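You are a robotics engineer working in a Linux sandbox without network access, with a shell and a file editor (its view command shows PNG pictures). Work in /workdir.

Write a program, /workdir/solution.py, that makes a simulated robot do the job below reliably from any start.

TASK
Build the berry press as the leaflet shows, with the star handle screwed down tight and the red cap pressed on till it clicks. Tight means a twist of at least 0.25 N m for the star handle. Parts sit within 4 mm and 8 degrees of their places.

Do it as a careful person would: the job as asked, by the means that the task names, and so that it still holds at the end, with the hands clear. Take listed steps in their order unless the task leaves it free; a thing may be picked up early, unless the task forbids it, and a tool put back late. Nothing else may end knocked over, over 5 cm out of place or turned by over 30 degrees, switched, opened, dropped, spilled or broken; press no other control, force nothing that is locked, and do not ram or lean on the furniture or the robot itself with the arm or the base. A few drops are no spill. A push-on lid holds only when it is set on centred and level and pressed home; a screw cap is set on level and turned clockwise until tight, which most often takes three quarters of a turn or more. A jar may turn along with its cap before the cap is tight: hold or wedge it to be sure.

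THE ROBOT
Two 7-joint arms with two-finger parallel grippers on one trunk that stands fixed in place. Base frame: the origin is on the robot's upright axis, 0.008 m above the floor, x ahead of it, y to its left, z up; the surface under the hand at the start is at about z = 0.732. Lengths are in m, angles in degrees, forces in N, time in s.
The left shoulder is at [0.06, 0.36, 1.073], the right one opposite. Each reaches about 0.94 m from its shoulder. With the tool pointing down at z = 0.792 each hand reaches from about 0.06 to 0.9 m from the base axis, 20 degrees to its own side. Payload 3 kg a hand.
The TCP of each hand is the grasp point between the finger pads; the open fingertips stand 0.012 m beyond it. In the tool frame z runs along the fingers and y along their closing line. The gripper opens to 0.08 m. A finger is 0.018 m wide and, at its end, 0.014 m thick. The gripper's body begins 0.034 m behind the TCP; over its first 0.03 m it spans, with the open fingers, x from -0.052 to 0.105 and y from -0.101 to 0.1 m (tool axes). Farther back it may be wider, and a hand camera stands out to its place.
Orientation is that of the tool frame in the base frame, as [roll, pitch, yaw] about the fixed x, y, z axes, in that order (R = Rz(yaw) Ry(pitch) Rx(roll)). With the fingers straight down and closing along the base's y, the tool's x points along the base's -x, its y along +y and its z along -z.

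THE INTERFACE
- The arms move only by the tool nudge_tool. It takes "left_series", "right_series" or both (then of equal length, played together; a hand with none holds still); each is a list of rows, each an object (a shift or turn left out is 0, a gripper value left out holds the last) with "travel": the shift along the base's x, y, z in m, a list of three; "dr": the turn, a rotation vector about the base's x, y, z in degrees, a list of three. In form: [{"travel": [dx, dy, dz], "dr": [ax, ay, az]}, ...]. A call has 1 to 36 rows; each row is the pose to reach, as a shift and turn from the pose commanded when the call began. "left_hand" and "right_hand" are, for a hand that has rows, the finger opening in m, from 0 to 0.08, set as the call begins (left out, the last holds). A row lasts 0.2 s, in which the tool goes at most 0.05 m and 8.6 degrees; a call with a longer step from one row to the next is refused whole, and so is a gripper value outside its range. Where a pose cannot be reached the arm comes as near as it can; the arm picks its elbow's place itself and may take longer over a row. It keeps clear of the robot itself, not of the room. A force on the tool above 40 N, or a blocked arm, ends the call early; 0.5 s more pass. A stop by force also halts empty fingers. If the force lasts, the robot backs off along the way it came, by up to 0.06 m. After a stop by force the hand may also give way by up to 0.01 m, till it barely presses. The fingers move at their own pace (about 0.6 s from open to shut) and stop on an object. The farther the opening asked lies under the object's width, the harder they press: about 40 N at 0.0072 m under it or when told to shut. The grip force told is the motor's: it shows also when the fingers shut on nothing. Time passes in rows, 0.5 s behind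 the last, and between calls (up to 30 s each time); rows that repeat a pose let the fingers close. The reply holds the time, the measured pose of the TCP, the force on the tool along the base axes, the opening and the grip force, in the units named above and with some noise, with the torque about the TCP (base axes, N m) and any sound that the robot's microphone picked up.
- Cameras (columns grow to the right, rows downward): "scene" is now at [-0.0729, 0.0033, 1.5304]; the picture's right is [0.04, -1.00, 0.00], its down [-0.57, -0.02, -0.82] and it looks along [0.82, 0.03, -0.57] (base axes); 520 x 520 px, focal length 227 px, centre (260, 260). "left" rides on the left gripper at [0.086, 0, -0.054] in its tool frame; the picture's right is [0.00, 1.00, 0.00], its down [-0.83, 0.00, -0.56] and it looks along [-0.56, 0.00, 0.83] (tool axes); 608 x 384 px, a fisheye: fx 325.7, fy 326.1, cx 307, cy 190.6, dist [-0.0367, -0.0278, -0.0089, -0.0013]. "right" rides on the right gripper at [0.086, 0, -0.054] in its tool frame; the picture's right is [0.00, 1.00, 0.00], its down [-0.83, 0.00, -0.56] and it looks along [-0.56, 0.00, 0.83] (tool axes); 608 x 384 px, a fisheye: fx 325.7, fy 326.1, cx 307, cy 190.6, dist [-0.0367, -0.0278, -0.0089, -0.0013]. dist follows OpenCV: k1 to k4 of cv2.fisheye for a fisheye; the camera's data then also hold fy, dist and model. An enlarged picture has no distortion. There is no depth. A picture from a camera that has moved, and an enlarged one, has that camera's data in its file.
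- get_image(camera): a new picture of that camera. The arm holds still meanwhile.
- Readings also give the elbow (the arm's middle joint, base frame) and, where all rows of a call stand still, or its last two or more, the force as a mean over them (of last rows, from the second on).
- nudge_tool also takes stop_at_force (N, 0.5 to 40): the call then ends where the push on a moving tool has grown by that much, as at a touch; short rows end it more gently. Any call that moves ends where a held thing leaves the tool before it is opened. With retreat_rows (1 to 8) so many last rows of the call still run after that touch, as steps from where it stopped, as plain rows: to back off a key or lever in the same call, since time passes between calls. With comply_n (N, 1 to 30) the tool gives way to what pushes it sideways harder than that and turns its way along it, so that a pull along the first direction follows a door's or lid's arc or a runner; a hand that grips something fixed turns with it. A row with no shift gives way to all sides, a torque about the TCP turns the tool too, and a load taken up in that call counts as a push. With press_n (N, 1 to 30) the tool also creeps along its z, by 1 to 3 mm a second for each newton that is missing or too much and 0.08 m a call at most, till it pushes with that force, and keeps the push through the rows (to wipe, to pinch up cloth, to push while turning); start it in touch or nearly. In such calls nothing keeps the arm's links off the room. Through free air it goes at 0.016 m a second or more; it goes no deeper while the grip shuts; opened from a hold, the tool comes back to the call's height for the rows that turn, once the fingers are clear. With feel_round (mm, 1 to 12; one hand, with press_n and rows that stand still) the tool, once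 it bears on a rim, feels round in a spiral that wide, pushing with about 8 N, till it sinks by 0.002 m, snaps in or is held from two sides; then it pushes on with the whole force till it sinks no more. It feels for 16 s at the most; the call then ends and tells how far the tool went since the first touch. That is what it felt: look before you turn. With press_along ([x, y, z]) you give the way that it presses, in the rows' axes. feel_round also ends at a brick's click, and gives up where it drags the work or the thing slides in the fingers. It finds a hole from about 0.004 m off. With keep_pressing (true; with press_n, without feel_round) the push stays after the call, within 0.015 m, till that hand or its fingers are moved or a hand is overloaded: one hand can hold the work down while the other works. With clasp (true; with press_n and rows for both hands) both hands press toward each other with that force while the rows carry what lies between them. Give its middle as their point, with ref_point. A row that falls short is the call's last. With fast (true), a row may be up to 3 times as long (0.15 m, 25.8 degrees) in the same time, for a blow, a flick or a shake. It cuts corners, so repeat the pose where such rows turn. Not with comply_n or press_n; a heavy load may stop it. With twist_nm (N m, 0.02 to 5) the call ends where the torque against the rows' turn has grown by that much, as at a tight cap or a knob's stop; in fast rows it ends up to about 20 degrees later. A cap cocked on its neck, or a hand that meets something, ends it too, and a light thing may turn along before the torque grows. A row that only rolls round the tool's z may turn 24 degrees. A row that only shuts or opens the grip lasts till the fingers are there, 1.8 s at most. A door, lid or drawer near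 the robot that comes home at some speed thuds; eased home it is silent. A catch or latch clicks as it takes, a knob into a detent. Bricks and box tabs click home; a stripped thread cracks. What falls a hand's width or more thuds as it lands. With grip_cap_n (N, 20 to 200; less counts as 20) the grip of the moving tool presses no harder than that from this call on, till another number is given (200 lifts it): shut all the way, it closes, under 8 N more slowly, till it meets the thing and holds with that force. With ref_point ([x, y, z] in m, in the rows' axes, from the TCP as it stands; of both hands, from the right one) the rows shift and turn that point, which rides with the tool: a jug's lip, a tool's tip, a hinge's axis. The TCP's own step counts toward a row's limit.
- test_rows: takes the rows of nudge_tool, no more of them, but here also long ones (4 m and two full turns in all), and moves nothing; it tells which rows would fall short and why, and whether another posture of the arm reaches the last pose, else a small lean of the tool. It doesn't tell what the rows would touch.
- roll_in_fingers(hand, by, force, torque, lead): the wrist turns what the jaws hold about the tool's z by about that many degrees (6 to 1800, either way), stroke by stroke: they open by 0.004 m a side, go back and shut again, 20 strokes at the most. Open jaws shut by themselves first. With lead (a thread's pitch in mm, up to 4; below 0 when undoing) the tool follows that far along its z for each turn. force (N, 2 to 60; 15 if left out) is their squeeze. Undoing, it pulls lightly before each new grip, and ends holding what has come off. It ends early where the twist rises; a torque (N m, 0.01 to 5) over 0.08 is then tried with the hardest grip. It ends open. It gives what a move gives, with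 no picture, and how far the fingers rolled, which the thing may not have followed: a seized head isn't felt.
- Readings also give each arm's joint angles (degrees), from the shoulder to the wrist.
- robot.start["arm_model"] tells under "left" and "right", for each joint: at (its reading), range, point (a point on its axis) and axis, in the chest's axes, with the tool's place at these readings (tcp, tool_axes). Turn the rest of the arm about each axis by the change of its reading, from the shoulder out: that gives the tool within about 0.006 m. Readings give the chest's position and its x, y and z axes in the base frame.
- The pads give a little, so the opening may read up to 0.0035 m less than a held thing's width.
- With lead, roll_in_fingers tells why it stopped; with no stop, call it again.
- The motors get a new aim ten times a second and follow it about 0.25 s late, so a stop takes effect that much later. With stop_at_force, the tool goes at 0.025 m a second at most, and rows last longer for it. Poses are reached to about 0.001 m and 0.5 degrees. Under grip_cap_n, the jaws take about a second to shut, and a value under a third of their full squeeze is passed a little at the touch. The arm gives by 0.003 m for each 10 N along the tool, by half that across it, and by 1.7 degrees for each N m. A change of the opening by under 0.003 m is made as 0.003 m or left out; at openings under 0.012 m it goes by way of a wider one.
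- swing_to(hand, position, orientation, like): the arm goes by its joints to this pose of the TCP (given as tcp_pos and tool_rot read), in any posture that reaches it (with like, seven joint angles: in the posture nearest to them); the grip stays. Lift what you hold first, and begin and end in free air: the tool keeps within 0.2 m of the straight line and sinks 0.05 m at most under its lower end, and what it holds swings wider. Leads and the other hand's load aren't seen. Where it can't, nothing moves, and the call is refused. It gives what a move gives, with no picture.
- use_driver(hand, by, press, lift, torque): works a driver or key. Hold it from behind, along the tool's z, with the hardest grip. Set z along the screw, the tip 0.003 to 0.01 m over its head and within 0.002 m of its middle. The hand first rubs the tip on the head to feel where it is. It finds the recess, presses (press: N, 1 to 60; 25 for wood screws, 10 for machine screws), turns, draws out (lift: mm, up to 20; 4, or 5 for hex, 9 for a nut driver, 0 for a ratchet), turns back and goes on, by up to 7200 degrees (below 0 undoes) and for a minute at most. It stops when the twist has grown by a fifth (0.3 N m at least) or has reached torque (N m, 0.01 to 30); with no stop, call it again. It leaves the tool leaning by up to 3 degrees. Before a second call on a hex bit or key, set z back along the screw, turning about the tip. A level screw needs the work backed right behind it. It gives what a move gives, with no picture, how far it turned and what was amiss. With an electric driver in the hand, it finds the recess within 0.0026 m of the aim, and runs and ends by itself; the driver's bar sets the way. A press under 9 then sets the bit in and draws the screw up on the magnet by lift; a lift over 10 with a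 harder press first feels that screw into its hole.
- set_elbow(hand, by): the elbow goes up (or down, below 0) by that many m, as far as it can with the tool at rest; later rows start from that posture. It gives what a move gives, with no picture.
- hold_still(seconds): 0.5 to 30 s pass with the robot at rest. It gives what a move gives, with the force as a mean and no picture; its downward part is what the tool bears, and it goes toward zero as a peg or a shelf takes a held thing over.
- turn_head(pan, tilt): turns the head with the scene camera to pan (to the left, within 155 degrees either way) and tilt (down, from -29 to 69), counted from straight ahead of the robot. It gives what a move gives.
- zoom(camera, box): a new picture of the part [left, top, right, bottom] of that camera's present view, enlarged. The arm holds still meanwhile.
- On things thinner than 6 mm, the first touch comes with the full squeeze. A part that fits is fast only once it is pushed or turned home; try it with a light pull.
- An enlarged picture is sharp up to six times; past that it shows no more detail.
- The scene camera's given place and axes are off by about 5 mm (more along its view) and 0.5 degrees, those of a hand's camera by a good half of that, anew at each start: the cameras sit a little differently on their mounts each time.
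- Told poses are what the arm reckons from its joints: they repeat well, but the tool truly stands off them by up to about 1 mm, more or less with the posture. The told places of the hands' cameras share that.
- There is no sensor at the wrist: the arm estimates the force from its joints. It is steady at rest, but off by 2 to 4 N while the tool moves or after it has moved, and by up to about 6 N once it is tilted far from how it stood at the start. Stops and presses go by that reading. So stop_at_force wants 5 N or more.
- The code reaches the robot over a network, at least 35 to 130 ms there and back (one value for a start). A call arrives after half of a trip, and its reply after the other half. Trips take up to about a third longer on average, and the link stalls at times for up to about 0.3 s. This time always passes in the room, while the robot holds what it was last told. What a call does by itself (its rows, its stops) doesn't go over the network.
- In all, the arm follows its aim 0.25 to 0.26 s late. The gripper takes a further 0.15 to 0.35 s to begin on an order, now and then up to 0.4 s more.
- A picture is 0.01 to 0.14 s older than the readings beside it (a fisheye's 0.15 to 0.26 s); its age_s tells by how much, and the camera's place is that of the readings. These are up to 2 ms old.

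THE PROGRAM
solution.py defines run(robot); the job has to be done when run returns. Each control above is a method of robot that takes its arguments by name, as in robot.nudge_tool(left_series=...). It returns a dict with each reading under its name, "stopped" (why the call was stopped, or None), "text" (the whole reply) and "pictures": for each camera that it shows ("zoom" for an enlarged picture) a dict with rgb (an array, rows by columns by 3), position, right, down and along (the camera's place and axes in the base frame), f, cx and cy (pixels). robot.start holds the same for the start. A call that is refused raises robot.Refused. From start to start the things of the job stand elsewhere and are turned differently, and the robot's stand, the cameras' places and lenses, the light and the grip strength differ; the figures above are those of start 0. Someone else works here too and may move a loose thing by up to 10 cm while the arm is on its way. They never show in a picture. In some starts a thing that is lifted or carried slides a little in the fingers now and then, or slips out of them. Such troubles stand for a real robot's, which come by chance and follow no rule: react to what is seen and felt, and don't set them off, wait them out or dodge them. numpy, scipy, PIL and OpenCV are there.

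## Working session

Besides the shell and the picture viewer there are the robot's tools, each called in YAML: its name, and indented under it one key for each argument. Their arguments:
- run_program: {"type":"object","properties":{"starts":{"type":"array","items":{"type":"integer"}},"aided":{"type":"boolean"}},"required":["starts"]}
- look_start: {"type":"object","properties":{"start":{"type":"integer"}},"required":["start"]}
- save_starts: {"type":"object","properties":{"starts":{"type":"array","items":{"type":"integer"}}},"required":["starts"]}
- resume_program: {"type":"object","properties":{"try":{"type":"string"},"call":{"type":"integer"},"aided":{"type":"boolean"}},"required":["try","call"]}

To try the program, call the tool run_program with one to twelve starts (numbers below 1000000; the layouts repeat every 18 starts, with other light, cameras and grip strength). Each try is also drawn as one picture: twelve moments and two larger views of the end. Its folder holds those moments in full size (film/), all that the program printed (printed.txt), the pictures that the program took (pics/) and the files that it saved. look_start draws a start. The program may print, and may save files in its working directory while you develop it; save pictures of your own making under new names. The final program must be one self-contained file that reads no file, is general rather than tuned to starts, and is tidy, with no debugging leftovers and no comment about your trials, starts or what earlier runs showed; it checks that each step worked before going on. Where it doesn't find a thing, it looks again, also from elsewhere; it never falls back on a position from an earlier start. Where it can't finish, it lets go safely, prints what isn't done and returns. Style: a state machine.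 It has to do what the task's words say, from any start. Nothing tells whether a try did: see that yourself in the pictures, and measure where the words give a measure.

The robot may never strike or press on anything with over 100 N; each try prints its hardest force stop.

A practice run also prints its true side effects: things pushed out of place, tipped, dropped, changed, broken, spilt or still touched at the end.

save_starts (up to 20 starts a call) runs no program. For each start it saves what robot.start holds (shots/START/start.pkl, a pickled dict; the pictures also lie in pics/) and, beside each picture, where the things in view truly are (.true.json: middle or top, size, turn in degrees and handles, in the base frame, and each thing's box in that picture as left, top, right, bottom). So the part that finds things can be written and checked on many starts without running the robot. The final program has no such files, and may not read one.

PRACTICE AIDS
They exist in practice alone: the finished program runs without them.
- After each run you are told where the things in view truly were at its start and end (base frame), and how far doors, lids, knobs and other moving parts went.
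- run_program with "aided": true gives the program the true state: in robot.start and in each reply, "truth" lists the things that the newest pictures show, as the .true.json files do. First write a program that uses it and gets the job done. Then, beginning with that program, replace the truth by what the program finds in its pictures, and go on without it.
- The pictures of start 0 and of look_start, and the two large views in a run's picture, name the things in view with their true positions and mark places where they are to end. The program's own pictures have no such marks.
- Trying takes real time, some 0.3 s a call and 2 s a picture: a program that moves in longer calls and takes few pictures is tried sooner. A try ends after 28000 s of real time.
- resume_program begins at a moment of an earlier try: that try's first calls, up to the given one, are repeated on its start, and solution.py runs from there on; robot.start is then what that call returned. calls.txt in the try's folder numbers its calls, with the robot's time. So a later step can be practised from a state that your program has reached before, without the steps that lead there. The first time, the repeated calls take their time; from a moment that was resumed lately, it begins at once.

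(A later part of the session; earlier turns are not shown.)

```bash
cd /workdir; cat src/g_scene.py src/d_vision.py
```

```text
# ------------------------------------------------------------------ the scene

class Scene:
    """Where the board, the pan and the parts are. A part that is lost or held has no pose."""

    TILE = 88   # an enlarged picture of so many pixels is still sharp

    def __init__(self, link):
        self.link, self.mount = link, Thing(None, np.eye(4))
        self.bench, self.rack = Thing(Shape(BOARD, TABLE, BEHIND_BOARD)), Thing(RACK)
        self.pan = Part(PAN.shape, kind=PAN)
        self.parts = [Part(kind.shape, kind=kind) for kind in [STAVE] * 8 + [HOOP, PLATE, SPACER, WASHER, HANDLE, CAP]]

    def first(self, kind):
        return next(part for part in self.parts if part.kind is kind)

    def things(self, *apart):
        return [thing for thing in (self.rack, self.pan, *self.parts) if thing.pose is not None and thing not in apart]

    def obstacles(self, *apart):
        return Obstacles(self.bench, self.things(*apart))

    def glance(self):
        return View(self.link.call("get_image", camera="scene")["pictures"]["scene"], self.mount)

    def overview(self):
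        """The head camera's view of all that the arms can reach, put together from enlarged pictures."""
        whole = self.glance()
        corners = whole.project(np.vstack([lattice((0.36, 1.02), (-0.66, 0.66), [0.73]), [0.9, 0, 0.95]]))
        count = np.minimum(np.ceil(np.ptp(corners, axis=0) / self.TILE), whole.corner // self.TILE).astype(int)
        first = (corners.min(0) + corners.max(0) - count * self.TILE) / 2
        left, top = np.clip(first, 0, whole.corner - count * self.TILE).astype(int).tolist()
        tiles = [[self.link.call("zoom", camera="scene", box=[x, y, x + self.TILE, y + self.TILE])["pictures"]["zoom"]
                  for x in range(left, left + count[0] * self.TILE, self.TILE)]
                 for y in range(top, top + count[1] * self.TILE, self.TILE)]
        rgb = np.vstack([np.hstack([tile["rgb"] for tile in row]) for row in tiles])
        return View({**tiles[0][0], "rgb": rgb}, self.mount)

    def find_pan(self, view):
        known = self.pan.pose is not None
        middle = self.pan.place if known else np.array([0.7, 0, 0.745])
        spots = middle + lattice(spaced(-0.26, 0.26, 0.005), spaced(-0.32, 0.32, 0.005), [0])
        found = Thing(PAN.shape, next(likely_poses([view], PAN.shape, PAN.rests, spots, 1)))
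        if fit(Doubt(found, (5, 5, 1 if known else 8), (0.01, 0.01, 8)), [view], []) < PAN.clarity:
            raise Trouble("the pan is not to be seen")
        self.move_pan(found.pose)
        self.orient_pan([view])

    def orient_pan(self, views):
        """The slots look alike; the spout and the posts tell which way round the pan stands."""
        def shown(pose):
            return sum(agreement(Thing(SPOUT_AND_POSTS, pose), [view], []) for view in views)
        self.pan.pose = max((self.pan.pose @ turned for turned in turns(8)), key=shown)

    def move_pan(self, pose):
        for part in self.parts:
            if part.mounted:
                part.pose = pose @ inv(self.pan.pose) @ part.pose
        self.pan.pose = pose

    def track_pan(self, views, hidden_by=()):
        """Correct the pan's pose a little. Tells whether it is still there."""
        found = Thing(PAN.shape, self.pan.pose)
        others = [*self.things(self.pan), *hidden_by]
        there = fit(Doubt(found, (2, 2, 0.5), (0.01, 0.01, 1)), views, others) > PAN.clarity
        if there:
            self.move_pan(found.pose)
        return there

    def find_board(self, view):
        spots = self.pan.place + lattice(*[spaced(-0.18, 0.18, 0.006)] * 2, [0])
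        lies = rests(0, headings=range(-24, 25, 2))
        boards = [Thing(BOARD_WITH_STAVES, pose) for pose in likely_poses([view], BOARD_WITH_STAVES, lies, spots, 2)]
        shares = [fit(Doubt(board, (4, 4, 0.2), (0.01, 0.01, 1)), [view], [self.pan]) for board in boards]
        if max(shares) < 0.5:
            raise Trouble("the board with the staves is not to be seen")
        self.bench.pose = self.rack.pose = boards[np.argmax(shares)].pose
        for stave, holder in zip(self.parts, HOLDERS):
            stave.pose = self.rack.pose @ holder

    def find_leaflet(self, views):
        """The leaflet stands behind the board. Unless it is found, the arms keep out of all that room."""
        spots = carry(self.bench.pose, lattice(spaced(0.21, 0.36, 0.004), spaced(-0.4, 0, 0.004), [-9 * MM]))
        lies = rests(0, headings=bearing(self.bench.pose[:3, 0]) + np.arange(-12, 13))
        leaflet = Thing(LEAFLET, next(likely_poses(views, LEAFLET, lies, spots, 1)))
        if fit(Doubt(leaflet, (4, 4, 0.2), (0.01, 0.01, 1)), views, []) > 0.55:
            room = Block(1.035 * LEAFLET_CORNERS, inv(self.bench.pose) @ leaflet.pose @ shift(-0.01))
            self.bench.shape = Shape(BOARD, TABLE, room)

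    def stands(self, kind):
        """Free places where a kind of part can stand: the rack's holders, or the table before the board."""
        poses = HOLDERS if kind is STAVE else [shift(-0.21, y, -9 * MM) @ kind.rests[0] for y in (0, -0.14, 0.14)]
        obstacles = self.obstacles(self.rack)
        stands = [Thing(kind.shape, self.bench.pose @ pose) for pose in poses]
        return [stand.pose for stand in stands if obstacles.gap(stand, graze=0.03) > 0.01]

    def spots(self, views):
        """Points of the board and the table that the views show."""
        spots = lattice(spaced(-0.36, 0.3, 0.004), spaced(-0.53, 0.53, 0.004), [0.0])
        spots = spots[self.bench.shape.gap(spots + [-0.01, 0, MM]) > 0]
        spots[:, 2] -= TABLE.gap(spots) * (BOARD.gap(spots) > MM)
        spots = carry(self.bench.pose, spots)
        return spots[np.all([view.shows(spots) & (view.scale(spots) > 700) for view in views], 0)]

    def search(self, part, views, lies, spots, known):
        """Look for a part on some spots, but not where known things show. Tells whether it is there."""
        rough = [view.without(known) for view in views]
        poses = [part.last_seen, *(likely_poses(rough, part.shape, lies, spots, 4 * len(views)) if len(spots) else ())]
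        trials = [Thing(part.shape, pose) for pose in poses if pose is not None]
        most, obstacles = part.kind.clarity + 0.1 / len(views), self.obstacles(self.rack)
        for trial in trials:
            share = fit(Doubt(trial, (4, 4, 2 * len(views)), 3 if part.kind is HOOP else 12), views, self.things(part))
            if share > most and obstacles.gap(trial, graze=0.01) > -3.5 * MM:
                most, part.pose = share, trial.pose
        return part.pose is not None

    def search_all_over(self, part, views, lies):
        return self.search(part, views, lies, self.spots(views), self.things())

    def search_nearby(self, part, views):
        """Look for a part that has fallen, any way up and also on top of the rack or the pan."""
        spots = self.spots(views)
        spots = spots[norm((spots - part.last_seen[:3, 3])[:, :2], axis=1) < 0.085][::2]
        on_pan = spots[norm(spots - self.pan.place, axis=1) < 0.09]
        spots = np.vstack([spots, spots + 0.011 * UP, on_pan + 0.027 * UP])
        return self.search(part, views, any_rests(part.kind), spots, self.things(self.rack, self.pan))

    def take_stock(self, view, held=None):
        """See which loose parts are still where they were, and look for the others upright."""
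        loose = [part for part in self.parts if not part.mounted and part is not held]
        for part in loose:
            if part.pose is not None:
                trial, others = Thing(part.shape, part.pose), self.things(part)
                if len(view.edges(trial, others)) > 40 and fit(Doubt(trial, 2, 1), [view], others) < 0.5:
                    part.lose(part.pose)
        for part in sorted(loose, key=lambda part: -part.shape.size):
            upright = [pose for pose in part.kind.rests if pose[2, 2] > 0.9]
            if part.pose is None and upright:
                self.search_all_over(part, [view], upright)

    def free_seats(self, kind):
        """The seats still open for a kind of part, those far from the rack first."""
        taken = [part.seat for part in self.parts if part.mounted]
        seats = [seat for seat in kind.seats if not any(seat is other for other in taken)]
        return sorted(seats, key=lambda seat: (inv(self.rack.pose) @ self.pan.pose @ seat)[1, 3])

    def nearest_seat(self, part):
        return min(part.kind.seats, key=lambda seat: norm(carry(self.pan.pose, seat[:3, 3]) - part.place))

    def misfit(self, part):
        """How far a part is beside and above its seat, and by how much it leans."""
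        off = inv(self.pan.pose @ self.nearest_seat(part)) @ part.pose
        lean = min(angle((off @ turned)[:3, 2], UP) for turned in part.kind.turns)
        return norm(off[:2, 3]), off[2, 3], lean

    def is_on(self, part):
        """Whether a part is near enough to its seat for the work to go on."""
        limits = {HOOP: (10 * MM, 35 * MM, 20), PLATE: (3.5 * MM, 45 * MM, 7)}
        return all(np.less(self.misfit(part), limits.get(part.kind, (3.5 * MM, part.kind.proud + 3 * MM, 7))))


# -------------------------------------------------------------------- seeing

DIRECTIONS = 12


def crosswise(slants):
    return np.stack([-np.sin(slants), np.cos(slants)], 1)


def votes(slants):
    """Weights for edges that give each direction the same say; they add up to 1, or less for very few."""
    normals = crosswise(slants)
    return (normals @ inv(normals.T @ normals + np.eye(2)) * normals).sum(1) / 2


class View:
    """The edges in one picture, and the camera that took it.

    The mount's pose is how far the camera truly stands off its told place.
    """

    def __init__(self, picture, mount, hand=None):
        self.mount, self.hand, self.rgb = mount, hand, picture["rgb"]
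        self.told = shift(*picture["position"])
        axes = np.array([picture[axis] for axis in ("right", "down", "along")])
        self.told[:3, :3] = Rotation.from_matrix(axes.T).as_matrix()
        self.focal = np.array([picture["f"], picture.get("fy", picture["f"])])
        self.centre = np.array([picture["cx"], picture["cy"]]) - 0.5
        self.bend = picture.get("dist")
        self.corner = np.array(self.rgb.shape[1::-1]) - 1
        self.index(*self.find_edges())

    def find_edges(self):
        """The pixels on sharp edges (shadows have soft ones), and each edge's slant."""
        image = cv2.GaussianBlur(self.rgb.astype(np.float32), (0, 0), 0.9)
        gain = 25 / np.sqrt(cv2.blur(image, (15, 15)) + 15)
        across, down = ((cv2.Sobel(image, -1, *order) * gain).astype(np.int16) for order in ((1, 0), (0, 1)))
        steepness = np.hypot(across, down).max(2)
        least = max(2.5 * np.median(steepness), 18)
        sharp = steepness > 1.8 * cv2.erode(steepness, np.ones((5, 5)))
        rows, columns = np.nonzero(sharp * cv2.Canny(across, down, least, 1.7 * least, L2gradient=True))
        slopes = across[rows, columns] + 1j * down[rows, columns]
        return np.stack([columns, rows], 1), np.angle(-(slopes ** 2).sum(1)) / 2

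    def index(self, spots, slants):
        """Keep edges for lookup: in a tree, and as a map of distances for each direction."""
        self.spots, self.slants, self.tree = spots, slants, KDTree(self.features(spots, slants))
        self.distances = np.ones((DIRECTIONS, *self.rgb.shape[:2]), np.uint8)
        for number, layer in enumerate(self.distances):
            columns, rows = spots[np.cos(2 * (slants - np.pi * number / DIRECTIONS)) > 0.83].T
            layer[rows, columns] = 0
            layer[:] = cv2.convertScaleAbs(np.minimum(cv2.distanceTransform(layer, cv2.DIST_L2, 3), 99), alpha=4)
            layer[[0, -1]] = layer[:, [0, -1]] = 255

    def without(self, things):
        """This view, less the edges that the hand and known things account for."""
        known = np.zeros(self.rgb.shape[:2], np.uint8)
        for thing in filter(None, [*things, self.hand]):
            for solid in thing.shape.solids:
                points = carry(thing.pose, solid.skin(4 * MM))
                pixels = self.project(points[self.shows(points)]).round().astype(np.int32)
                if len(pixels):
                    cv2.fillConvexPoly(known, cv2.convexHull(pixels), 1)
        kept = cv2.dilate(known, np.ones((5, 5)))[self.spots[:, 1], self.spots[:, 0]] == 0
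        rest = copy(self)
        rest.index(self.spots[kept], self.slants[kept])
        return rest

    @staticmethod
    def features(pixels, slants):
        return np.column_stack([pixels, 3 * np.cos(2 * slants), 3 * np.sin(2 * slants)])

    @property
    def pose(self):
        return self.told @ self.mount.pose

    @property
    def eye(self):
        return self.pose[:3, 3]

    def scale(self, point):
        """Pixels to the metre at a point."""
        return self.focal[0] / norm(point - self.eye, axis=-1)

    def project(self, points):
        points = within(self.pose, points)
        if self.bend is None:
            return points[..., :2] / points[..., 2:] * self.focal + self.centre
        out = np.hypot(points[..., :1], points[..., 1:2]) + 1e-12
        off = np.minimum(np.arctan2(out, points[..., 2:]), 1.2)
        return points[..., :2] * (off / out * np.polyval([*self.bend[::-1], 1], off * off)) * self.focal + self.centre

    def shows(self, points):
        pixels = self.project(points)
        return ((pixels > 3) & (pixels < self.corner - 3)).all(1) & (angle(points - self.eye, self.pose[:3, 2]) < 57)

    def edges(self, thing, others):
        """The edges of a thing that the picture should show, in the thing's frame."""
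        edges = thing.shape.outline(within(thing.pose, self.eye), thing.shape.step)
        points = carry(thing.pose, edges[:, :3])
        shown = self.shows(points)
        for other in [*others, self.hand]:
            if other not in (thing, None):
                shown[shown] = ~other.hides(points[shown], self.eye)
        return edges[shown]

    def draw(self, edges, poses):
        """Where the edges come to lie in the picture for each pose, and their slants."""
        turned = poses[:, :3, :3].transpose(0, 2, 1)
        points = edges[:, :3] @ turned + poses[:, None, :3, 3]
        pixels = self.project(points)
        along = self.project(points + 0.1 * MM * edges[:, 3:] @ turned) - pixels
        return pixels, np.arctan2(along[..., 1], along[..., 0])

    def likeness(self, edges, poses, slack):
        """For each pose, the share of the edges that lie on the picture's, give or take the slack."""
        if not len(edges):
            return np.zeros(len(poses))
        pixels, slants = self.draw(edges[::len(edges) // 120 + 1], poses)
        columns, rows = np.clip(pixels + 0.5, 0, self.corner).astype(int).T
        layers = np.rint(slants.T * (DIRECTIONS / np.pi)).astype(int) % DIRECTIONS
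        worth = np.exp(-(np.arange(256) / 4 / (1 + slack * self.scale(poses[0, :3, 3]))) ** 2)
        return votes(slants[0]) @ worth[self.distances[layers, rows, columns]]

    def matches(self, edges, pose, slack):
        """Which edges the picture shows, their slants, and the ways in pixels to where it shows them."""
        (pixels,), (slants,) = self.draw(edges, pose[None])
        far, nearest = self.tree.query(self.features(pixels, slants))
        return far < 1.2 + slack * self.scale(carry(pose, edges[:, :3])), slants, self.spots[nearest] - pixels

    def misses(self, edges, pose, slack):
        """The edges' points that have a match, their miss in pixels, and how a shift would change it."""
        found, slants, ways = self.matches(edges, pose, slack)
        points, normals = carry(pose, edges[found, None, :3]), crosswise(slants[found])
        moved = (self.project(points + 1e-5 * np.eye(3)) - self.project(points)) / 1e-5
        return points[:, 0], (ways[found] * normals).sum(1), (moved @ normals[..., None])[..., 0]


class Doubt:
    """How far a thing may be off its pose: in mm along and degrees about the axes of a frame."""

    def __init__(self, thing, travel, spin, frame=None):
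        self.thing, self.start, self.off = thing, thing.pose, np.zeros(6)
        self.frame = shift(*thing.place) if frame is None else frame
        self.spread = np.r_[np.multiply(travel, [MM] * 3), np.radians(spin) * np.ones(3)]

    def poses(self, offs):
        steps = offs * self.spread
        motions = np.tile(np.eye(4), (len(steps), 1, 1))
        motions[:, :3, :3], motions[:, :3, 3] = Rotation.from_rotvec(steps[:, 3:]).as_matrix(), steps[:, :3]
        return self.frame @ motions @ inv(self.frame) @ self.start

    def settle(self, off):
        self.off, self.thing.pose = off, self.poses(off[None])[0]

    def slopes(self, frame, points, pulls):
        pulls = pulls @ frame[:3, :3]
        return np.hstack([pulls, np.cross(within(frame, points), pulls)]) * self.spread


def scatter(doubt, views, others):
    """Try many poses within the doubt, ever closer round the best ones."""
    chance, thing = np.random.default_rng(0), doubt.thing
    reach = doubt.spread[:3].max() + doubt.spread[3:].max() * thing.shape.size / 4
    best, width = np.zeros((30, 6)), 1.0
    while width == 1 or width * reach > 0.8 * MM:
        offs = np.vstack([best, np.repeat(best, 20, 0) + width * chance.normal(size=(600, 6))])
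        poses = doubt.poses(offs)
        scores = np.mean([view.likeness(view.edges(thing, others), poses, width * reach / 4) for view in views], 0)
        best = offs[np.argsort(0.002 * (offs ** 2).sum(1) - scores)[:30]]
        doubt.settle(best[0])
        width *= 0.6


def refine(doubts, views, others):
    """Least squares on the edges, for things and camera mounts alike."""
    mounts = [view.mount for view in views]
    pairs = [(view, doubt.thing) for view in views for doubt in doubts if doubt.thing not in mounts]
    for count, slack in enumerate(MM * np.array([2, 1.5, 1, 1, 0.7, 0.7, 0.5, 0.5])):
        if count % 4 == 0:
            outlines = [view.edges(thing, others) for view, thing in pairs]
        slopes, wanted = [np.eye(6 * len(doubts))], [-doubt.off for doubt in doubts]
        for (view, thing), edges in zip(pairs, outlines):
            points, misses, pulls = view.misses(edges, thing.pose, slack)
            weights = 4 / np.sqrt(len(edges) + 20) / np.hypot(1, 2 * misses / (1 + slack * view.scale(points)))
            pulls = pulls * weights[:, None]
            slopes.append(np.hstack([doubt.slopes(doubt.frame, points, pulls) if doubt.thing is thing
                                     else doubt.slopes(view.pose, points, -pulls) * (doubt.thing is view.mount)
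                                     for doubt in doubts]))
            wanted.append(misses * weights)
        steps = np.linalg.lstsq(np.vstack(slopes), np.concatenate(wanted))[0]
        for doubt, step in zip(doubts, steps.reshape(-1, 6)):
            doubt.settle(doubt.off + step)


def agreement(thing, views, others):
    """The share of a thing's edges that the pictures bear out; the worst picture counts.

    A crease between two faces may not show in flat light, so only a missing contour counts against it.
    """
    shares = []
    for view in views:
        edges = view.edges(thing, others)
        behind = edges[:, :3] + MM * unit(edges[:, :3] - within(thing.pose, view.eye))
        found, slants, _ = view.matches(edges, thing.pose, 0.5 * MM)
        due = found | (thing.shape.gap(behind) > -0.15 * MM)
        shares.append(votes(slants[due]) @ found[due])
    return min(shares)


def fit(doubt, views, others):
    """Move a thing to where the pictures show it, and tell how well they do."""
    scatter(doubt, views, others)
    refine([doubt], views, others)
    return agreement(doubt.thing, views, others)


def calibrate(thing, views, others):
    """Find an upright thing and the cameras' mounts together, from views all round it."""
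    mounts = list(dict.fromkeys(view.mount for view in views))
    slopes, wanted = [0.1 * np.eye(3 * len(mounts), 3 * len(mounts) + 3)], [np.zeros(3 * len(mounts))]
    for view in views:
        fit(Doubt(thing, 7, (0.01, 0.01, 2)), [view], others)
        slopes.append(np.hstack([-view.pose[:3, :3] * (mount is view.mount) for mount in mounts] + [np.eye(3)]))
        wanted.append(thing.place)
    *offsets, place = np.linalg.lstsq(np.vstack(slopes), np.concatenate(wanted))[0].reshape(-1, 3)
    thing.pose = placed(thing.pose, place)
    for mount, offset in zip(mounts, offsets):
        mount.pose = mount.pose @ shift(*offset)
    refine([Doubt(thing, 5, (0.01, 0.01, 2))] + [Doubt(mount, 4, 0.4) for mount in mounts], views, others)
    return agreement(thing, views, others)


def likely_poses(views, shape, lies, spots, count):
    """The most promising poses for a shape that lies in one of some ways on one of the spots."""
    poses, scores = [], []
    cells = np.unique((spots - spots.min(0)) // 0.23, axis=0, return_inverse=True)[1]
    for lie, cell in product(lies, np.unique(cells)):
        batch, score = np.tile(lie, (np.sum(cells == cell), 1, 1)), 1
        batch[:, :3, 3] += spots[cells == cell]
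        for view in views:
            edges = shape.outline(within(batch.mean(0), view.eye), 2.5 * shape.step)
            score = score * view.likeness(edges, batch, 2 * MM + shape.size / 100)
            kept = np.argsort(-score)[:len(batch) // 20 + 3]
            batch, score = batch[kept], score[kept]
        poses.append(batch)
        scores.append(score)
    poses, scores = np.vstack(poses), np.concatenate(scores)
    for _ in range(count):
        best = poses[scores.argmax()]
        yield best
        scores[(norm((poses - best)[:, :2, 3], axis=1) < 0.015) & (angle(poses[:, :3, 2], best[:3, 2]) < 25)] = -1
```

```bash
cd /workdir; cat src/f_arm.py src/b_shapes.py; cat dev/debug.py; cat p.sh mk.sh
```

```text
# ------------------------------------------------------------------- the arms

FOREARM_RADIUS = 0.055
WIDE_OPEN = 0.08
HALF_OPEN = 0.056
FINGERTIP = 0.012
CAMERA_MOUNT = shift(0.086, 0, -0.054) @ turn("y", -34.2) @ turn("z", 90)


class Trouble(Exception):
    """A step did not work out."""


class Obstacles:
    """What an arm has to keep clear of."""

    def __init__(self, bench, things):
        self.bench, self.things = bench, things
        self.points = np.vstack([thing.skin for thing in things] + [bench.place])

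    def gap(self, body, graze=0.0):
        """The least gap to a thing that moves; it may come nearer to the bench by `graze`."""
        return min(body.gap(self.points).min(), self.bench.gap(body.skin).min() + graze)

    def forearm_gap(self, balls):
        return min(cdist(balls, self.points).min(), self.bench.gap(balls, 0.15).min()) - FOREARM_RADIUS


class Link:
    """The robot and its latest readings."""

    def __init__(self, robot):
        self.robot, self.readings, self.sounds = robot, dict(robot.start), []

    def call(self, control, **arguments):
        try:
            reply = getattr(self.robot, control)(**arguments)
        except self.robot.Refused as refusal:
            raise Trouble(f"{control} was refused: {refusal}") from refusal
        self.readings.update(reply)
        self.sounds += [row for row in reply["text"].splitlines() if row.startswith("heard")]
        return reply


@dataclass
class Stance:
    """A pose of a tool that is in reach and has room."""
    cost: float = np.inf
    tool: np.ndarray = None
    joints: np.ndarray = None
    lift: float = 0.0       # by how much it had to be raised for that

    def __bool__(self):
        return self.tool is not None


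class Arm:
    def __init__(self, link, side):
        self.link, self.side = link, side
        chest = shift(*link.readings["chest position"])
        chest[:3, :3] = np.array(link.readings["chest axes"]).T
        self.linkage = Linkage(link.readings["arm_model"][side], chest)
        self.home = shift(0.42, 0.5 if side == "left" else -0.5, 1.07) @ leaning(180, 0)
        self.mount = Thing(None, np.eye(4))
        self.load = None  # what it holds, with its pose in the tool frame

    def reading(self, name):
        return np.array(self.link.readings[f"{self.side}_{name}"], float)

    @property
    def pose(self):
        return shift(*self.reading("tcp_pos")) @ turn("xyz", self.reading("tool_rot"))

    @property
    def joints(self):
        return np.radians(self.reading("joint angles"))

    @property
    def opening(self):
        return float(self.reading("width"))

    @property
    def hand(self):
        return Thing(hand_shape(round(self.opening / MM)), self.pose)

    def view(self):
        return View(self.link.call("get_image", camera=self.side)["pictures"][self.side], self.mount, self.hand)

    def gap(self, obstacles, tool, joints, opening, load=None, graze=0.0):
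        """The room that the arm, and its load, would have in a pose."""
        gap = obstacles.gap(Thing(hand_shape(round(opening / MM)), tool), graze)
        if gap > 0 and load:
            gap = min(gap, obstacles.gap(Thing(load.shape, tool @ load.pose)))
        if gap > 0:
            gap = min(gap, obstacles.forearm_gap(self.linkage.forearm(joints)) - 6 * MM)
        return gap

    def stance(self, tools, opening, obstacles, lifts, hover, limit=np.inf):
        """The easiest of some poses to come down to from `hover` above, raised as little as need be."""
        best = Stance(limit)
        tools = [tool for tool in tools if tool[2, 2] < -0.25]
        if not tools:
            return Stance()
        postures, strains = self.linkage.solve(tools + [raised(tool, hover) for tool in tools])
        costs = (strains + 0.04 * norm(postures - self.joints, axis=1)).reshape(2, -1).max(0)
        for index in np.argsort(costs):
            if costs[index] >= best.cost:
                break
            for lift in lifts[::-1]:
                tool = raised(tools[index], lift)
                if self.gap(obstacles, tool, postures[index], opening, graze=MM) < 1.5 * MM:
                    break
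                room = self.gap(obstacles, tool, postures[index], opening, graze=0.02)
                cost = costs[index] + 60 * (lift - lifts[0]) + 0.5 * np.exp(-room / 0.008)
                if cost < best.cost:
                    best = Stance(cost, tool, postures[index], lift)
        return best or Stance()

    def rows(self, poses):
        rows, spin, start = [], np.zeros(3), self.pose
        for pose in poses:
            travel, short = change(start, pose)
            spin = min(short, short - 2 * np.pi * unit(short), key=lambda way: norm(way - spin))
            rows.append({"travel": travel.tolist(), "dr": np.degrees(spin).tolist()})
        return {f"{self.side}_series": rows}

    def reaches(self, poses):
        some = poses[::-(len(poses) // 36 + 1)][::-1]
        return "every row is in reach" in self.link.call("test_rows", **self.rows(some))["text"]

    def is_at(self, pose, slack=0.005):
        travel, spin = change(self.pose, pose)
        return norm(travel) + 0.05 * norm(spin) < slack

    def follow(self, poses, opening=None, **options):
        """Go through the poses, till something stops the arm. Gives the last reply."""
        if opening is not None:
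            options[f"{self.side}_hand"] = float(np.clip(opening, 0, WIDE_OPEN))
        for first in range(0, len(poses), 30):
            stretch = poses[first:first + 30]
            reply = self.link.call("nudge_tool", **self.rows(stretch), **options)
            if reply["stopped"] or not self.is_at(stretch[-1]):
                break
        return reply

    def move(self, goal, opening=None, step=0.03, **options):
        """Go straight to a pose and settle there."""
        return self.follow(through([self.pose, goal], step) + [goal] * 2, opening, **options)

    def lower(self, goal, force=9):
        """Go gently to a pose. Tells how far from it a touch has stopped the tool."""
        stopped = self.move(goal, step=0.003, stop_at_force=force)["stopped"]
        return norm(change(self.pose, goal)[0]) if stopped or not self.is_at(goal) else 0.0

    def grip(self, opening):
        self.follow([self.pose] * 5, opening)

    def back_off(self):
        self.grip(self.opening + 0.007)
        self.move(raised(self.pose, np.clip(self.home[2, 3] - self.pose[2, 3], 0, 0.05)))

    def raise_elbow(self):
        """Long moves let the elbow sink; all plans count on it being up."""
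        _, (points,), _ = self.linkage.forward(self.linkage.solve([self.pose], self.joints)[0])
        sag = float(points[3, 2] - self.reading("elbow")[2])
        if sag > 0.03:
            self.link.call("set_elbow", hand=self.side, by=sag)

    def ways(self, goal, joints, obstacles, opening):
        """Paths up, across and down to a pose that keep clear of everything, the lowest first."""
        start = self.pose
        for height in max(start[2, 3], goal[2, 3]) + np.arange(0, 0.3, 0.025):
            first, last = raised(start, height - start[2, 3]), raised(goal, height - goal[2, 3])
            (before,), _ = self.linkage.solve([first], self.joints)
            (after,), _ = self.linkage.solve([last], joints)
            postures = spaced(before, after, 0.1)
            tools = self.linkage.forward(postures)[0]
            straight = np.linspace(first[:3, 3], last[:3, 3], len(tools))
            for across in [placed(*pair) for pair in zip(tools, straight)], list(tools):
                if all(self.gap(obstacles, *state, opening, self.load) > 0.015 for state in zip(across, postures)):
                    yield through([start, first]) + through([first, *across[1:-1], last]) + through([last, goal])

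    def travel(self, goal, joints, obstacles, opening=None):
        """Go to a pose, in a posture like the given one, over whatever is in between."""
        self.raise_elbow()
        widest = max(self.opening, opening or 0)
        for way in islice(self.ways(goal, joints, obstacles, widest), 6):
            if self.reaches(way):
                stopped = self.follow(way + [goal] * 2, opening)["stopped"]
                break
        else:
            stopped = self.swing(goal, joints, obstacles) or self.move(goal, opening)["stopped"]
        if stopped or not self.is_at(goal):
            raise Trouble(f"the {self.side} hand did not arrive: {stopped or 'it fell short'}")

    def swing(self, goal, joints, obstacles):
        """Change the posture, high above the work, and end above a pose."""
        height = obstacles.bench.place[2] + 0.36
        self.move(raised(self.pose, max(0, height - self.pose[2, 3])))
        above = raised(goal, max(0, height - goal[2, 3]))
        return self.link.call(
            "swing_to", hand=self.side, position=above[:3, 3].tolist(), like=np.degrees(joints).tolist(),
            orientation=Rotation.from_matrix(above[:3, :3]).as_euler("xyz", degrees=True).tolist())["stopped"]

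    def go_home(self, obstacles):
        if not self.is_at(self.home):
            self.travel(self.home, self.linkage.solve([self.home])[0][0], obstacles)

    def go_look(self, target, distance, like, obstacles, asides=(0,)):
        """Bring the camera to where it sees a point, turned much like a given pose.

        The point is seen at one of the angles `asides` to the right of the picture's middle.
        """
        tools, costs = [], []
        turned = [like] + [leaning(*angles) for angles in product(range(0, 360, 30), (0, 20, 40, 60))]
        for tool, side, farther in product(turned, asides, (0, 0.04, 0.09)):
            camera = tool @ CAMERA_MOUNT @ turn("y", side)
            eye = target - (distance + farther) * camera[:3, 2]
            tools.append(nudged(tool, eye - camera[:3, 3]))
            hidden = any(thing.hides(target[None], eye)[0] for thing in obstacles.things)
            costs.append(2 * norm(change(like, tool)[1]) + 10 * farther + 5 * hidden)
        postures, strains = self.linkage.solve(np.array(tools))
        for index in np.argsort(costs + strains)[:np.isfinite(strains).sum()]:
            if self.gap(obstacles, tools[index], postures[index], WIDE_OPEN, self.load) > 0.02:
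                return self.travel(tools[index], postures[index], obstacles, None if self.load else WIDE_OPEN)
        raise Trouble(f"the {self.side} hand finds no place to look from")


# -------------------------------------------------------------------- shapes
# Shapes are given in mm. An edge is a row of a point and the edge's direction there.

def line(first, last, step):
    count = max(1, round(norm(last - first) / step))
    parts = (np.arange(count)[:, None] + 0.5) / count
    return np.hstack([first + parts * (last - first), np.tile(unit(last - first), (count, 1))])


def circle(centre, radius, step):
    around = np.linspace(0, 2 * np.pi, max(8, round(2 * np.pi * radius / step)), endpoint=False)
    outward = np.stack([np.cos(around), np.sin(around), 0 * around], 1)
    return np.hstack([centre + radius * outward, np.cross(UP, outward)])


def polar(radius, degrees, height=0.0):
    return np.array([radius * np.cos(np.radians(degrees)), radius * np.sin(np.radians(degrees)), height])


class Tube:
    """An upright round solid, with a bore or a narrower top if wanted."""

    def __init__(self, outer, bottom, top, bore=0, crown=None, at=(0, 0, 0)):
        sizes = MM * np.array([outer, bottom, top, bore, crown or outer])
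        self.outer, self.bottom, self.top, self.bore, self.crown = sizes
        self.at = MM * np.array(at)

    def radius(self, height):
        return self.outer + (self.crown - self.outer) * (height - self.bottom) / (self.top - self.bottom)

    def gap(self, points):
        x, y, z = (points - self.at).T
        out = np.hypot(x, y)
        wall = np.maximum(out - self.radius(z), self.bore - out if self.bore else -np.inf)
        return np.maximum(wall, np.maximum(self.bottom - z, z - self.top))

    def edges(self, eye, step):
        ends = self.bottom + 0.1 * MM, self.top - 0.1 * MM
        found = [circle(self.at + UP * z, radius, step)
                 for z in ends for radius in (self.radius(z), self.bore) if radius]
        eye = eye - self.at
        aside = np.degrees(np.arccos(np.clip(self.radius(eye[2]) / max(norm(eye[:2]), MM), -1, 1)))
        for side in (aside, -aside) if 0 < aside < 180 else ():
            found.append(line(*(self.at + polar(self.radius(z), bearing(eye) + side, z) for z in ends), step))
        return np.vstack(found)

    def skin(self, step):
        heights = spaced(self.bottom, self.top, 1.5 * step)
        return np.vstack([circle(self.at + UP * z, self.radius(z), step)[:, :3] for z in heights])


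class Block:
    """A convex solid, given by its corners."""

    def __init__(self, corners, pose=shift()):
        corners = carry(pose, MM * np.vstack(corners))
        self.planes = np.unique(ConvexHull(corners).equations.round(7), axis=0)
        faces = abs(corners @ self.planes[:, :3].T + self.planes[:, 3]) < 1e-6
        self.lines = [(corners[a], corners[b]) for a, b in combinations(range(len(corners)), 2)
                      if (faces[a] & faces[b]).sum() > 1]

    def gap(self, points):
        return (self.planes[:, :3] @ points.T + self.planes[:, 3:]).max(0)

    def edges(self, eye, step):
        return np.vstack([line(*ends, step) for ends in self.lines])

    def skin(self, step):
        return np.vstack([spaced(*ends, step) for ends in self.lines])


def box(xs, ys, zs, pose=shift()):
    return Block(lattice(xs, ys, zs), pose)


class Shape:
    """Solids joined into one, and marks: further straight edges on their surface."""

    def __init__(self, *solids, marks=()):
        self.solids, self.marks = solids, MM * np.array(marks)
        self.skin = np.vstack([solid.skin(4 * MM) for solid in solids])
        self.low, self.high = self.skin.min(0), self.skin.max(0)
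        self.size = norm(self.high - self.low)
        self.step = min(MM + self.size / 80, 8 * MM)

    def gap(self, points, most=0.03):
        """How far the points lie outside the shape at least, counted up to `most`."""
        gaps = np.full(len(points), most)
        near = ((points > self.low - most) & (points < self.high + most)).all(1)
        if near.any():
            gaps[near] = np.min([solid.gap(points[near]) for solid in self.solids], 0, initial=most)
        return gaps

    def hides(self, points, eye):
        """Which of the points the shape hides from an eye."""
        rays = unit(eye - points) + 1e-12
        walls = (np.stack([self.low - MM, self.high + MM])[:, None] - points) / rays
        first, last = walls.min(0).max(1), np.minimum(walls.max(0).min(1), norm(eye - points, axis=1) - 0.03)
        depths = np.r_[0, MM, np.arange(2.5 * MM, self.size, 2.5 * MM)] + np.maximum(first, 0)[:, None]
        which, step = np.nonzero(depths < last[:, None])
        inside = self.gap(points[which] + rays[which] * depths[which, step, None]) < -0.05 * MM
        return np.bincount(which[inside], minlength=len(points)) > 0

    def outline(self, eye, step):
        """The edges that an eye sees of the shape, evenly spaced as it sees them."""
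        edges = np.vstack([solid.edges(eye, step) for solid in self.solids]
                          + [line(*ends, step) for ends in self.marks])
        lengths = norm(np.cross(edges[:, 3:], unit(eye - edges[:, :3])), axis=1)
        edges = edges[np.diff(np.cumsum(lengths).round(), prepend=0) > 0]
        return edges[~self.hides(edges[:, :3], eye)]


@cache
def hand_shape(opening):
    """The gripper with its camera and wrist, in the tool frame, for an opening in whole mm."""
    fingers = []
    for side in (1, -1):
        def across(*offsets):
            return side * (opening / 2 + np.array(offsets))
        fingers += [box((-9, 9), across(0, 14), (-7, 12)),
                    Block([lattice((-9, 9), across(5, 15), [-7]), lattice((-11, 11), across(9, 26), (-20, -34))])]
    return Shape(*fingers,
                 box((-20, 20), (-103, 103), (-100, -34)),
                 box((-52, 0), (-18, 18), (-80, -40)),
                 box((74, 110), (-20, 20), (-87, -53)),
                 Block([lattice([26], (-8, 8), (-100, -88)), lattice([80], (-8, 8), (-80, -68))]),
                 Tube(34, -100, -45, crown=20), Tube(46, -135, -100), Tube(60, -290, -135))




# ---- development only
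import pickle,time,traceback
np.set_printoptions(suppress=True,linewidth=200,precision=1)
_B=None;_log=[];_truth=[]
_NAMES={'pan':'pan','stave':'stave','hoop':'hoop','pressing plate':'plate','spacer':'block','washer':'washer','star handle':'handle','red cap':'cap'}
def _t(): return _B.link.readings['time_s']
_call=Link.call;_n=[0]
def _dcall(s,c,**a):
    r=_call(s,c,**a);_n[0]+=1
    ex=[x for x in r['text'].split('\n') if not x.startswith(('left_','right_','chest','head','time_s')) and 'joints allow' not in x and 'every row' not in x]
    if c in('zoom','get_image'):
        if r.get('truth'):
            if c=='get_image': _truth[:]=r['truth']
        S=_B.scene;h=a['camera']
        A={x.side:x for x in _B.arms}.get(h)
        p=dict(next(iter(r['pictures'].values())));del p['rgb']
        _log.append(dict(n=_n[0],state=_st[0],cam=h,pic=p,truth=r.get('truth'),tool=A and A.pose,opening=A and A.opening,load=A and A.load and A.load.pose,mount=(A or S).mount.pose,
            leaflet=np.unique(np.vstack(S.bench.shape.solids[2].lines),axis=0)*1000,pan=S.pan.pose,bench=S.bench.pose,parts=[p.pose for p in S.parts],part=_B.part and S.parts.index(_B.part)))
    elif ex or r['stopped'] or c in('swing_to','set_elbow'):
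        h=_B.arm.side
        print('   ',_t(),'#',_n[0],c,[x.split('; the commanded')[0][:150] for x in ex],r.get(h+'_tcp_pos'),r.get(h+'_contact_force'),r.get(h+'_width'))
    return r
Link.call=_dcall
_vinit=View.__init__;_fits=[]
def _dv(s,*a):
    _vinit(s,*a);s.n=_n[0]
View.__init__=_dv
_SH={id(k.shape):k.name for k in(PAN,STAVE,HOOP,PLATE,SPACER,WASHER,HANDLE,CAP)};_SH[id(RACK)]='rack';_SH[id(BOARD_WITH_STAVES)]='board'
_fit=fit
def fit(doubt,views,others):
    q=_fit(doubt,views,others);t=doubt.thing
    _fits.append(dict(n=_n[0],state=_st[0],name=_SH.get(id(t.shape)),views=[v.n for v in views],start=doubt.start,frame=doubt.frame,spread=doubt.spread,pose=t.pose,q=q,others=[(_SH.get(id(o.shape)),o.pose) for o in others if o is not t]))
    k=[k for k in(PAN,STAVE,HOOP,PLATE,SPACER,WASHER,HANDLE,CAP) if k.shape is t.shape]
    if k and views[0].hand is not None and _st[0]!='calibrate' and (_st[0]!='find' or q>.55):
        n=_NAMES[k[0].name];c=carry(t.pose,[0,-.012,.085]) if n=='pan' else t.place
        T=[x for x in _truth if x['name'].split()[-1]==n];d=change(doubt.start,t.pose);F=doubt.frame[:3,:3]
        s=f"      #{_n[0]} fit {n} v{len(views)} q{q:.2f} moved {d[0]@F*1000} {np.degrees(d[1]@F)} tilt {angle(t.pose[:3,2],UP):.0f}"
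        if T:
            x=min(T,key=lambda x:norm(c-x['centre']));s+=f"/{x['tilt']} err {(c-x['centre'])*1000}"
        print(s)
    return q
_st=['']
def _wrap(name):
    f=getattr(Build,name)
    def g(s):
        _st[0]=name
        print(_t(),'#',_n[0],name.upper(),s.part.kind.name if s.part else '',s.arm.side[0],np.degrees(s.arm.joints).round().astype(int),'w',s.arm.opening,'cpu',round(time.process_time()),
              f'cost {s.grasp.cost:.2f} lift {s.grasp.lift*1000:.0f} hold {s.part.kind.holds.index(s.hold) if s.hold in s.part.kind.holds else -1}' if name in('pick','insert') else '')
        return f(s)
    g.__name__=name;setattr(Build,name,g)
for _k in 'survey calibrate arrange find approach pick carry insert inspect screw press finish recover give_up park settle'.split():
    if hasattr(Build,_k): _wrap(_k)
_mis=Build.check_seat
def _desc():
    P=[t for t in _truth if 'pan' in t['name']]
    if not P: return ''
    P=P[0];pan=shift(*P['centre'])@turn('z',P['yaw'])@shift(0,.012,-.085);o=[];h=''
    for t in _truth:
        q=within(pan,t['centre'])*1000
        if norm(q[:2])>60 or t is P or 'board' in t['name']: continue
        if 'stave' in t['name']:
            b=round(bearing(q)/45)*45;o.append((b%360,f"{t['tilt']*np.sign(within(turn('z',b),q)[0]-46):.0f}"))
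        else: h+=f"{t['name'].split()[-1]} d{norm(q[:2]):.0f}@{bearing(q)%360:.0f} z{q[2]:.0f} t{t['tilt']} "
    return h+'| '+' '.join(x[1] for x in sorted(o))
def _dmis(s,*a):
    r=_mis(s,*a);print('      misfit',np.array(r)*[1000,1000,1],_desc());return r
Build.check_seat=_dmis
def run(robot):
    global _B
    _B=Build(robot)
    try: _B.run()
    except Exception: print(traceback.format_exc())
    pickle.dump(_log,open('log.pkl','wb'));pickle.dump(_fits,open('fits.pkl','wb'))
    print(' '*2500)
#!/bin/sh
# p.sh run [from] [lines]
sed 's/ *$//' runs/$1/printed.txt | tail -n +${2:-1} | head -${3:-400} | cut -c1-${4:-230}
#!/bin/sh
cd /workdir; cat src/[a-h]_*.py > solution.py; [ "$1" = final ] || cat dev/debug.py >> solution.py
python -c "import solution"; wc -l solution.py
```

```bash
cd /workdir; grep -n 'red cap' runs/035_start118/printed.txt | head -3; N=$(grep -n 'APPROACH red cap' runs/035_start118/printed.txt | head -1 | cut -d: -f1); ./p.sh 035_start118 $((N-8)) 60 200
```

```text
216:901.9 # 438 APPROACH red cap l [ 21  38  11  81  -7  62 -27] w 0.0796 cpu 77 
219:approach: the red cap is not where it should be
220:909.2 # 444 RECOVER red cap l [ 16  33  -1 113 -22  48 -12] w 0.0456 cpu 78 
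703.3 # 416 SCREW star handle r [  29   41   10   82  -27   42 -130] w 0.0797 cpu 75
    766.1 # 425 roll_in_fingers ['fingers rolled: 720.0', 'strokes: 5'] [0.7319, 0.0421, 0.892] [1.7, 1.7, -0.7] 0.0716
    818.5 # 427 roll_in_fingers ['fingers rolled: 720.0', 'strokes: 5'] [0.732, 0.0419, 0.8893] [3.6, -0.6, -2.8] 0.0716
    872.6 # 429 roll_in_fingers ['fingers rolled: 720.0', 'strokes: 5'] [0.732, 0.0431, 0.8853] [2.5, 0.9, -1.1] 0.0716
    895.3 # 431 roll_in_fingers ['fingers rolled: 11.0', 'strokes: 2', 'stopped: the twist at the wrist rose to the torque asked for'] [0.732, 0.0423, 0.8851] [2.8, 2.4, -0.4] 0.0716
      #438 fit pan v2 q0.78 moved [ 0.   0.5 -0. ] [0. 0. 0.] tilt 0/0 err [-0.5  0.4 -0.2]
      #438 fit handle v2 q0.82 moved [-0.5  0.1 -2.6] [  2.6   0.7 -18.4] tilt 0/0 err [-0.2  0.4 -0. ]
      misfit [0.1 0.1 0.4] hoop d2@97 z75 t1 plate d1@176 z51 t0 block d1@107 z94 t0 washer d1@176 z121 t0 handle d0@174 z138 t0 | -0 0 0 0 0 0 -1 -0
901.9 # 438 APPROACH red cap l [ 21  38  11  81  -7  62 -27] w 0.0796 cpu 77
      #441 fit cap v1 q0.92 moved [-1.2 -0.5  1.6] [2.5 4.  1. ] tilt 20/90 err [ 1.9 -0.9  1.5]
      #444 fit cap v2 q0.58 moved [-1.4 -0.4  1.4] [0.4 3.  0.9] tilt 22/90 err [ 0.5 -1.3  3. ]
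approach: the red cap is not where it should be
909.2 # 444 RECOVER red cap l [ 16  33  -1 113 -22  48 -12] w 0.0456 cpu 78
912.6 # 446 FIND red cap l [ 16  28   0 113 -21  52 -14] w 0.0525 cpu 78
917.0 # 459 APPROACH red cap l [ -3 -30 -17 147 -10  62 -13] w 0.0525 cpu 80
      #462 fit cap v1 q0.90 moved [-0.3 -0.3  0.6] [1.  3.2 1.2] tilt 19/90 err [ 1.8 -1.   1.5]
      #465 fit cap v2 q0.48 moved [-0.7 -0.2  0.5] [ 2.1 -0.1 -0.3] tilt 21/90 err [ 1.1 -1.2  2.1]
approach: the red cap is not where it should be
928.2 # 465 RECOVER red cap l [ 14  33   1 113 -24  46 -10] w 0.0456 cpu 81
931.6 # 467 FIND red cap l [ 13  27   2 114 -22  51 -12] w 0.0525 cpu 81
936.0 # 480 APPROACH red cap l [ -5 -30 -15 147  -8  61 -14] w 0.0525 cpu 83
      #483 fit cap v1 q0.50 moved [ 1.5  1.2 -2. ] [ 7.5 -1.2  0.1] tilt 27/90 err [ 3.2  0.5 -0.5]
approach: the red cap is not where it should be
944.3 # 483 RECOVER red cap l [ 13  42  -1  98 -22  52 -16] w 0.0796 cpu 84
947.5 # 485 FIND red cap l [ 13  36   0  99 -22  56 -18] w 0.0796 cpu 84
951.8 # 498 APPROACH red cap l [ -6 -29 -14 147  -8  62 -15] w 0.0796 cpu 85
      #501 fit cap v1 q0.60 moved [-3.2  2.5 -0. ] [-27.9  -7.4   2.7] tilt 9/90 err [-1.5  1.7  1.5]
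approach: the red cap is not where it should be
959.6 # 501 RECOVER red cap l [ 12  41   0  99 -24  51 -15] w 0.0796 cpu 86
962.8 # 503 FIND red cap l [ 12  36   1 100 -23  55 -17] w 0.0796 cpu 86
967.1 # 516 APPROACH red cap l [ -5 -29 -15 147  -8  62 -14] w 0.0796 cpu 88
      #519 fit cap v1 q0.90 moved [-2.1 -1.2  2.3] [3.2 3.4 0.6] tilt 21/90 err [ 1.  -1.5  2.3]
      #522 fit cap v2 q0.54 moved [-0.5  0.   0.4] [-0.4  0.7  0.3] tilt 21/90 err [ 0.5 -1.4  2.7]
approach: the red cap is not where it should be
977.7 # 522 RECOVER red cap l [ 13  33   3 112 -26  48 -10] w 0.0456 cpu 89
981.4 # 524 FIND red cap l [ 13  28   4 113 -24  53 -12] w 0.0525 cpu 89
985.7 # 537 APPROACH red cap l [ -7 -29 -13 147  -7  62 -15] w 0.0525 cpu 91
      #540 fit cap v1 q0.89 moved [ 0.1 -0.7 -0.1] [3.5 6.4 2.1] tilt 26/90 err [ 1.1 -1.7  2.2]
      #543 fit cap v2 q0.58 moved [-0.7 -0.2  0.8] [-0.9  1.3  0.8] tilt 26/90 err [ 0.3 -1.9  2.9]
approach: the red cap is not where it should be
997.1 # 543 GIVE_UP red cap l [ 12  37   5 105 -24  60 -11] w 0.0456 cpu 93
Not done: red cap
```

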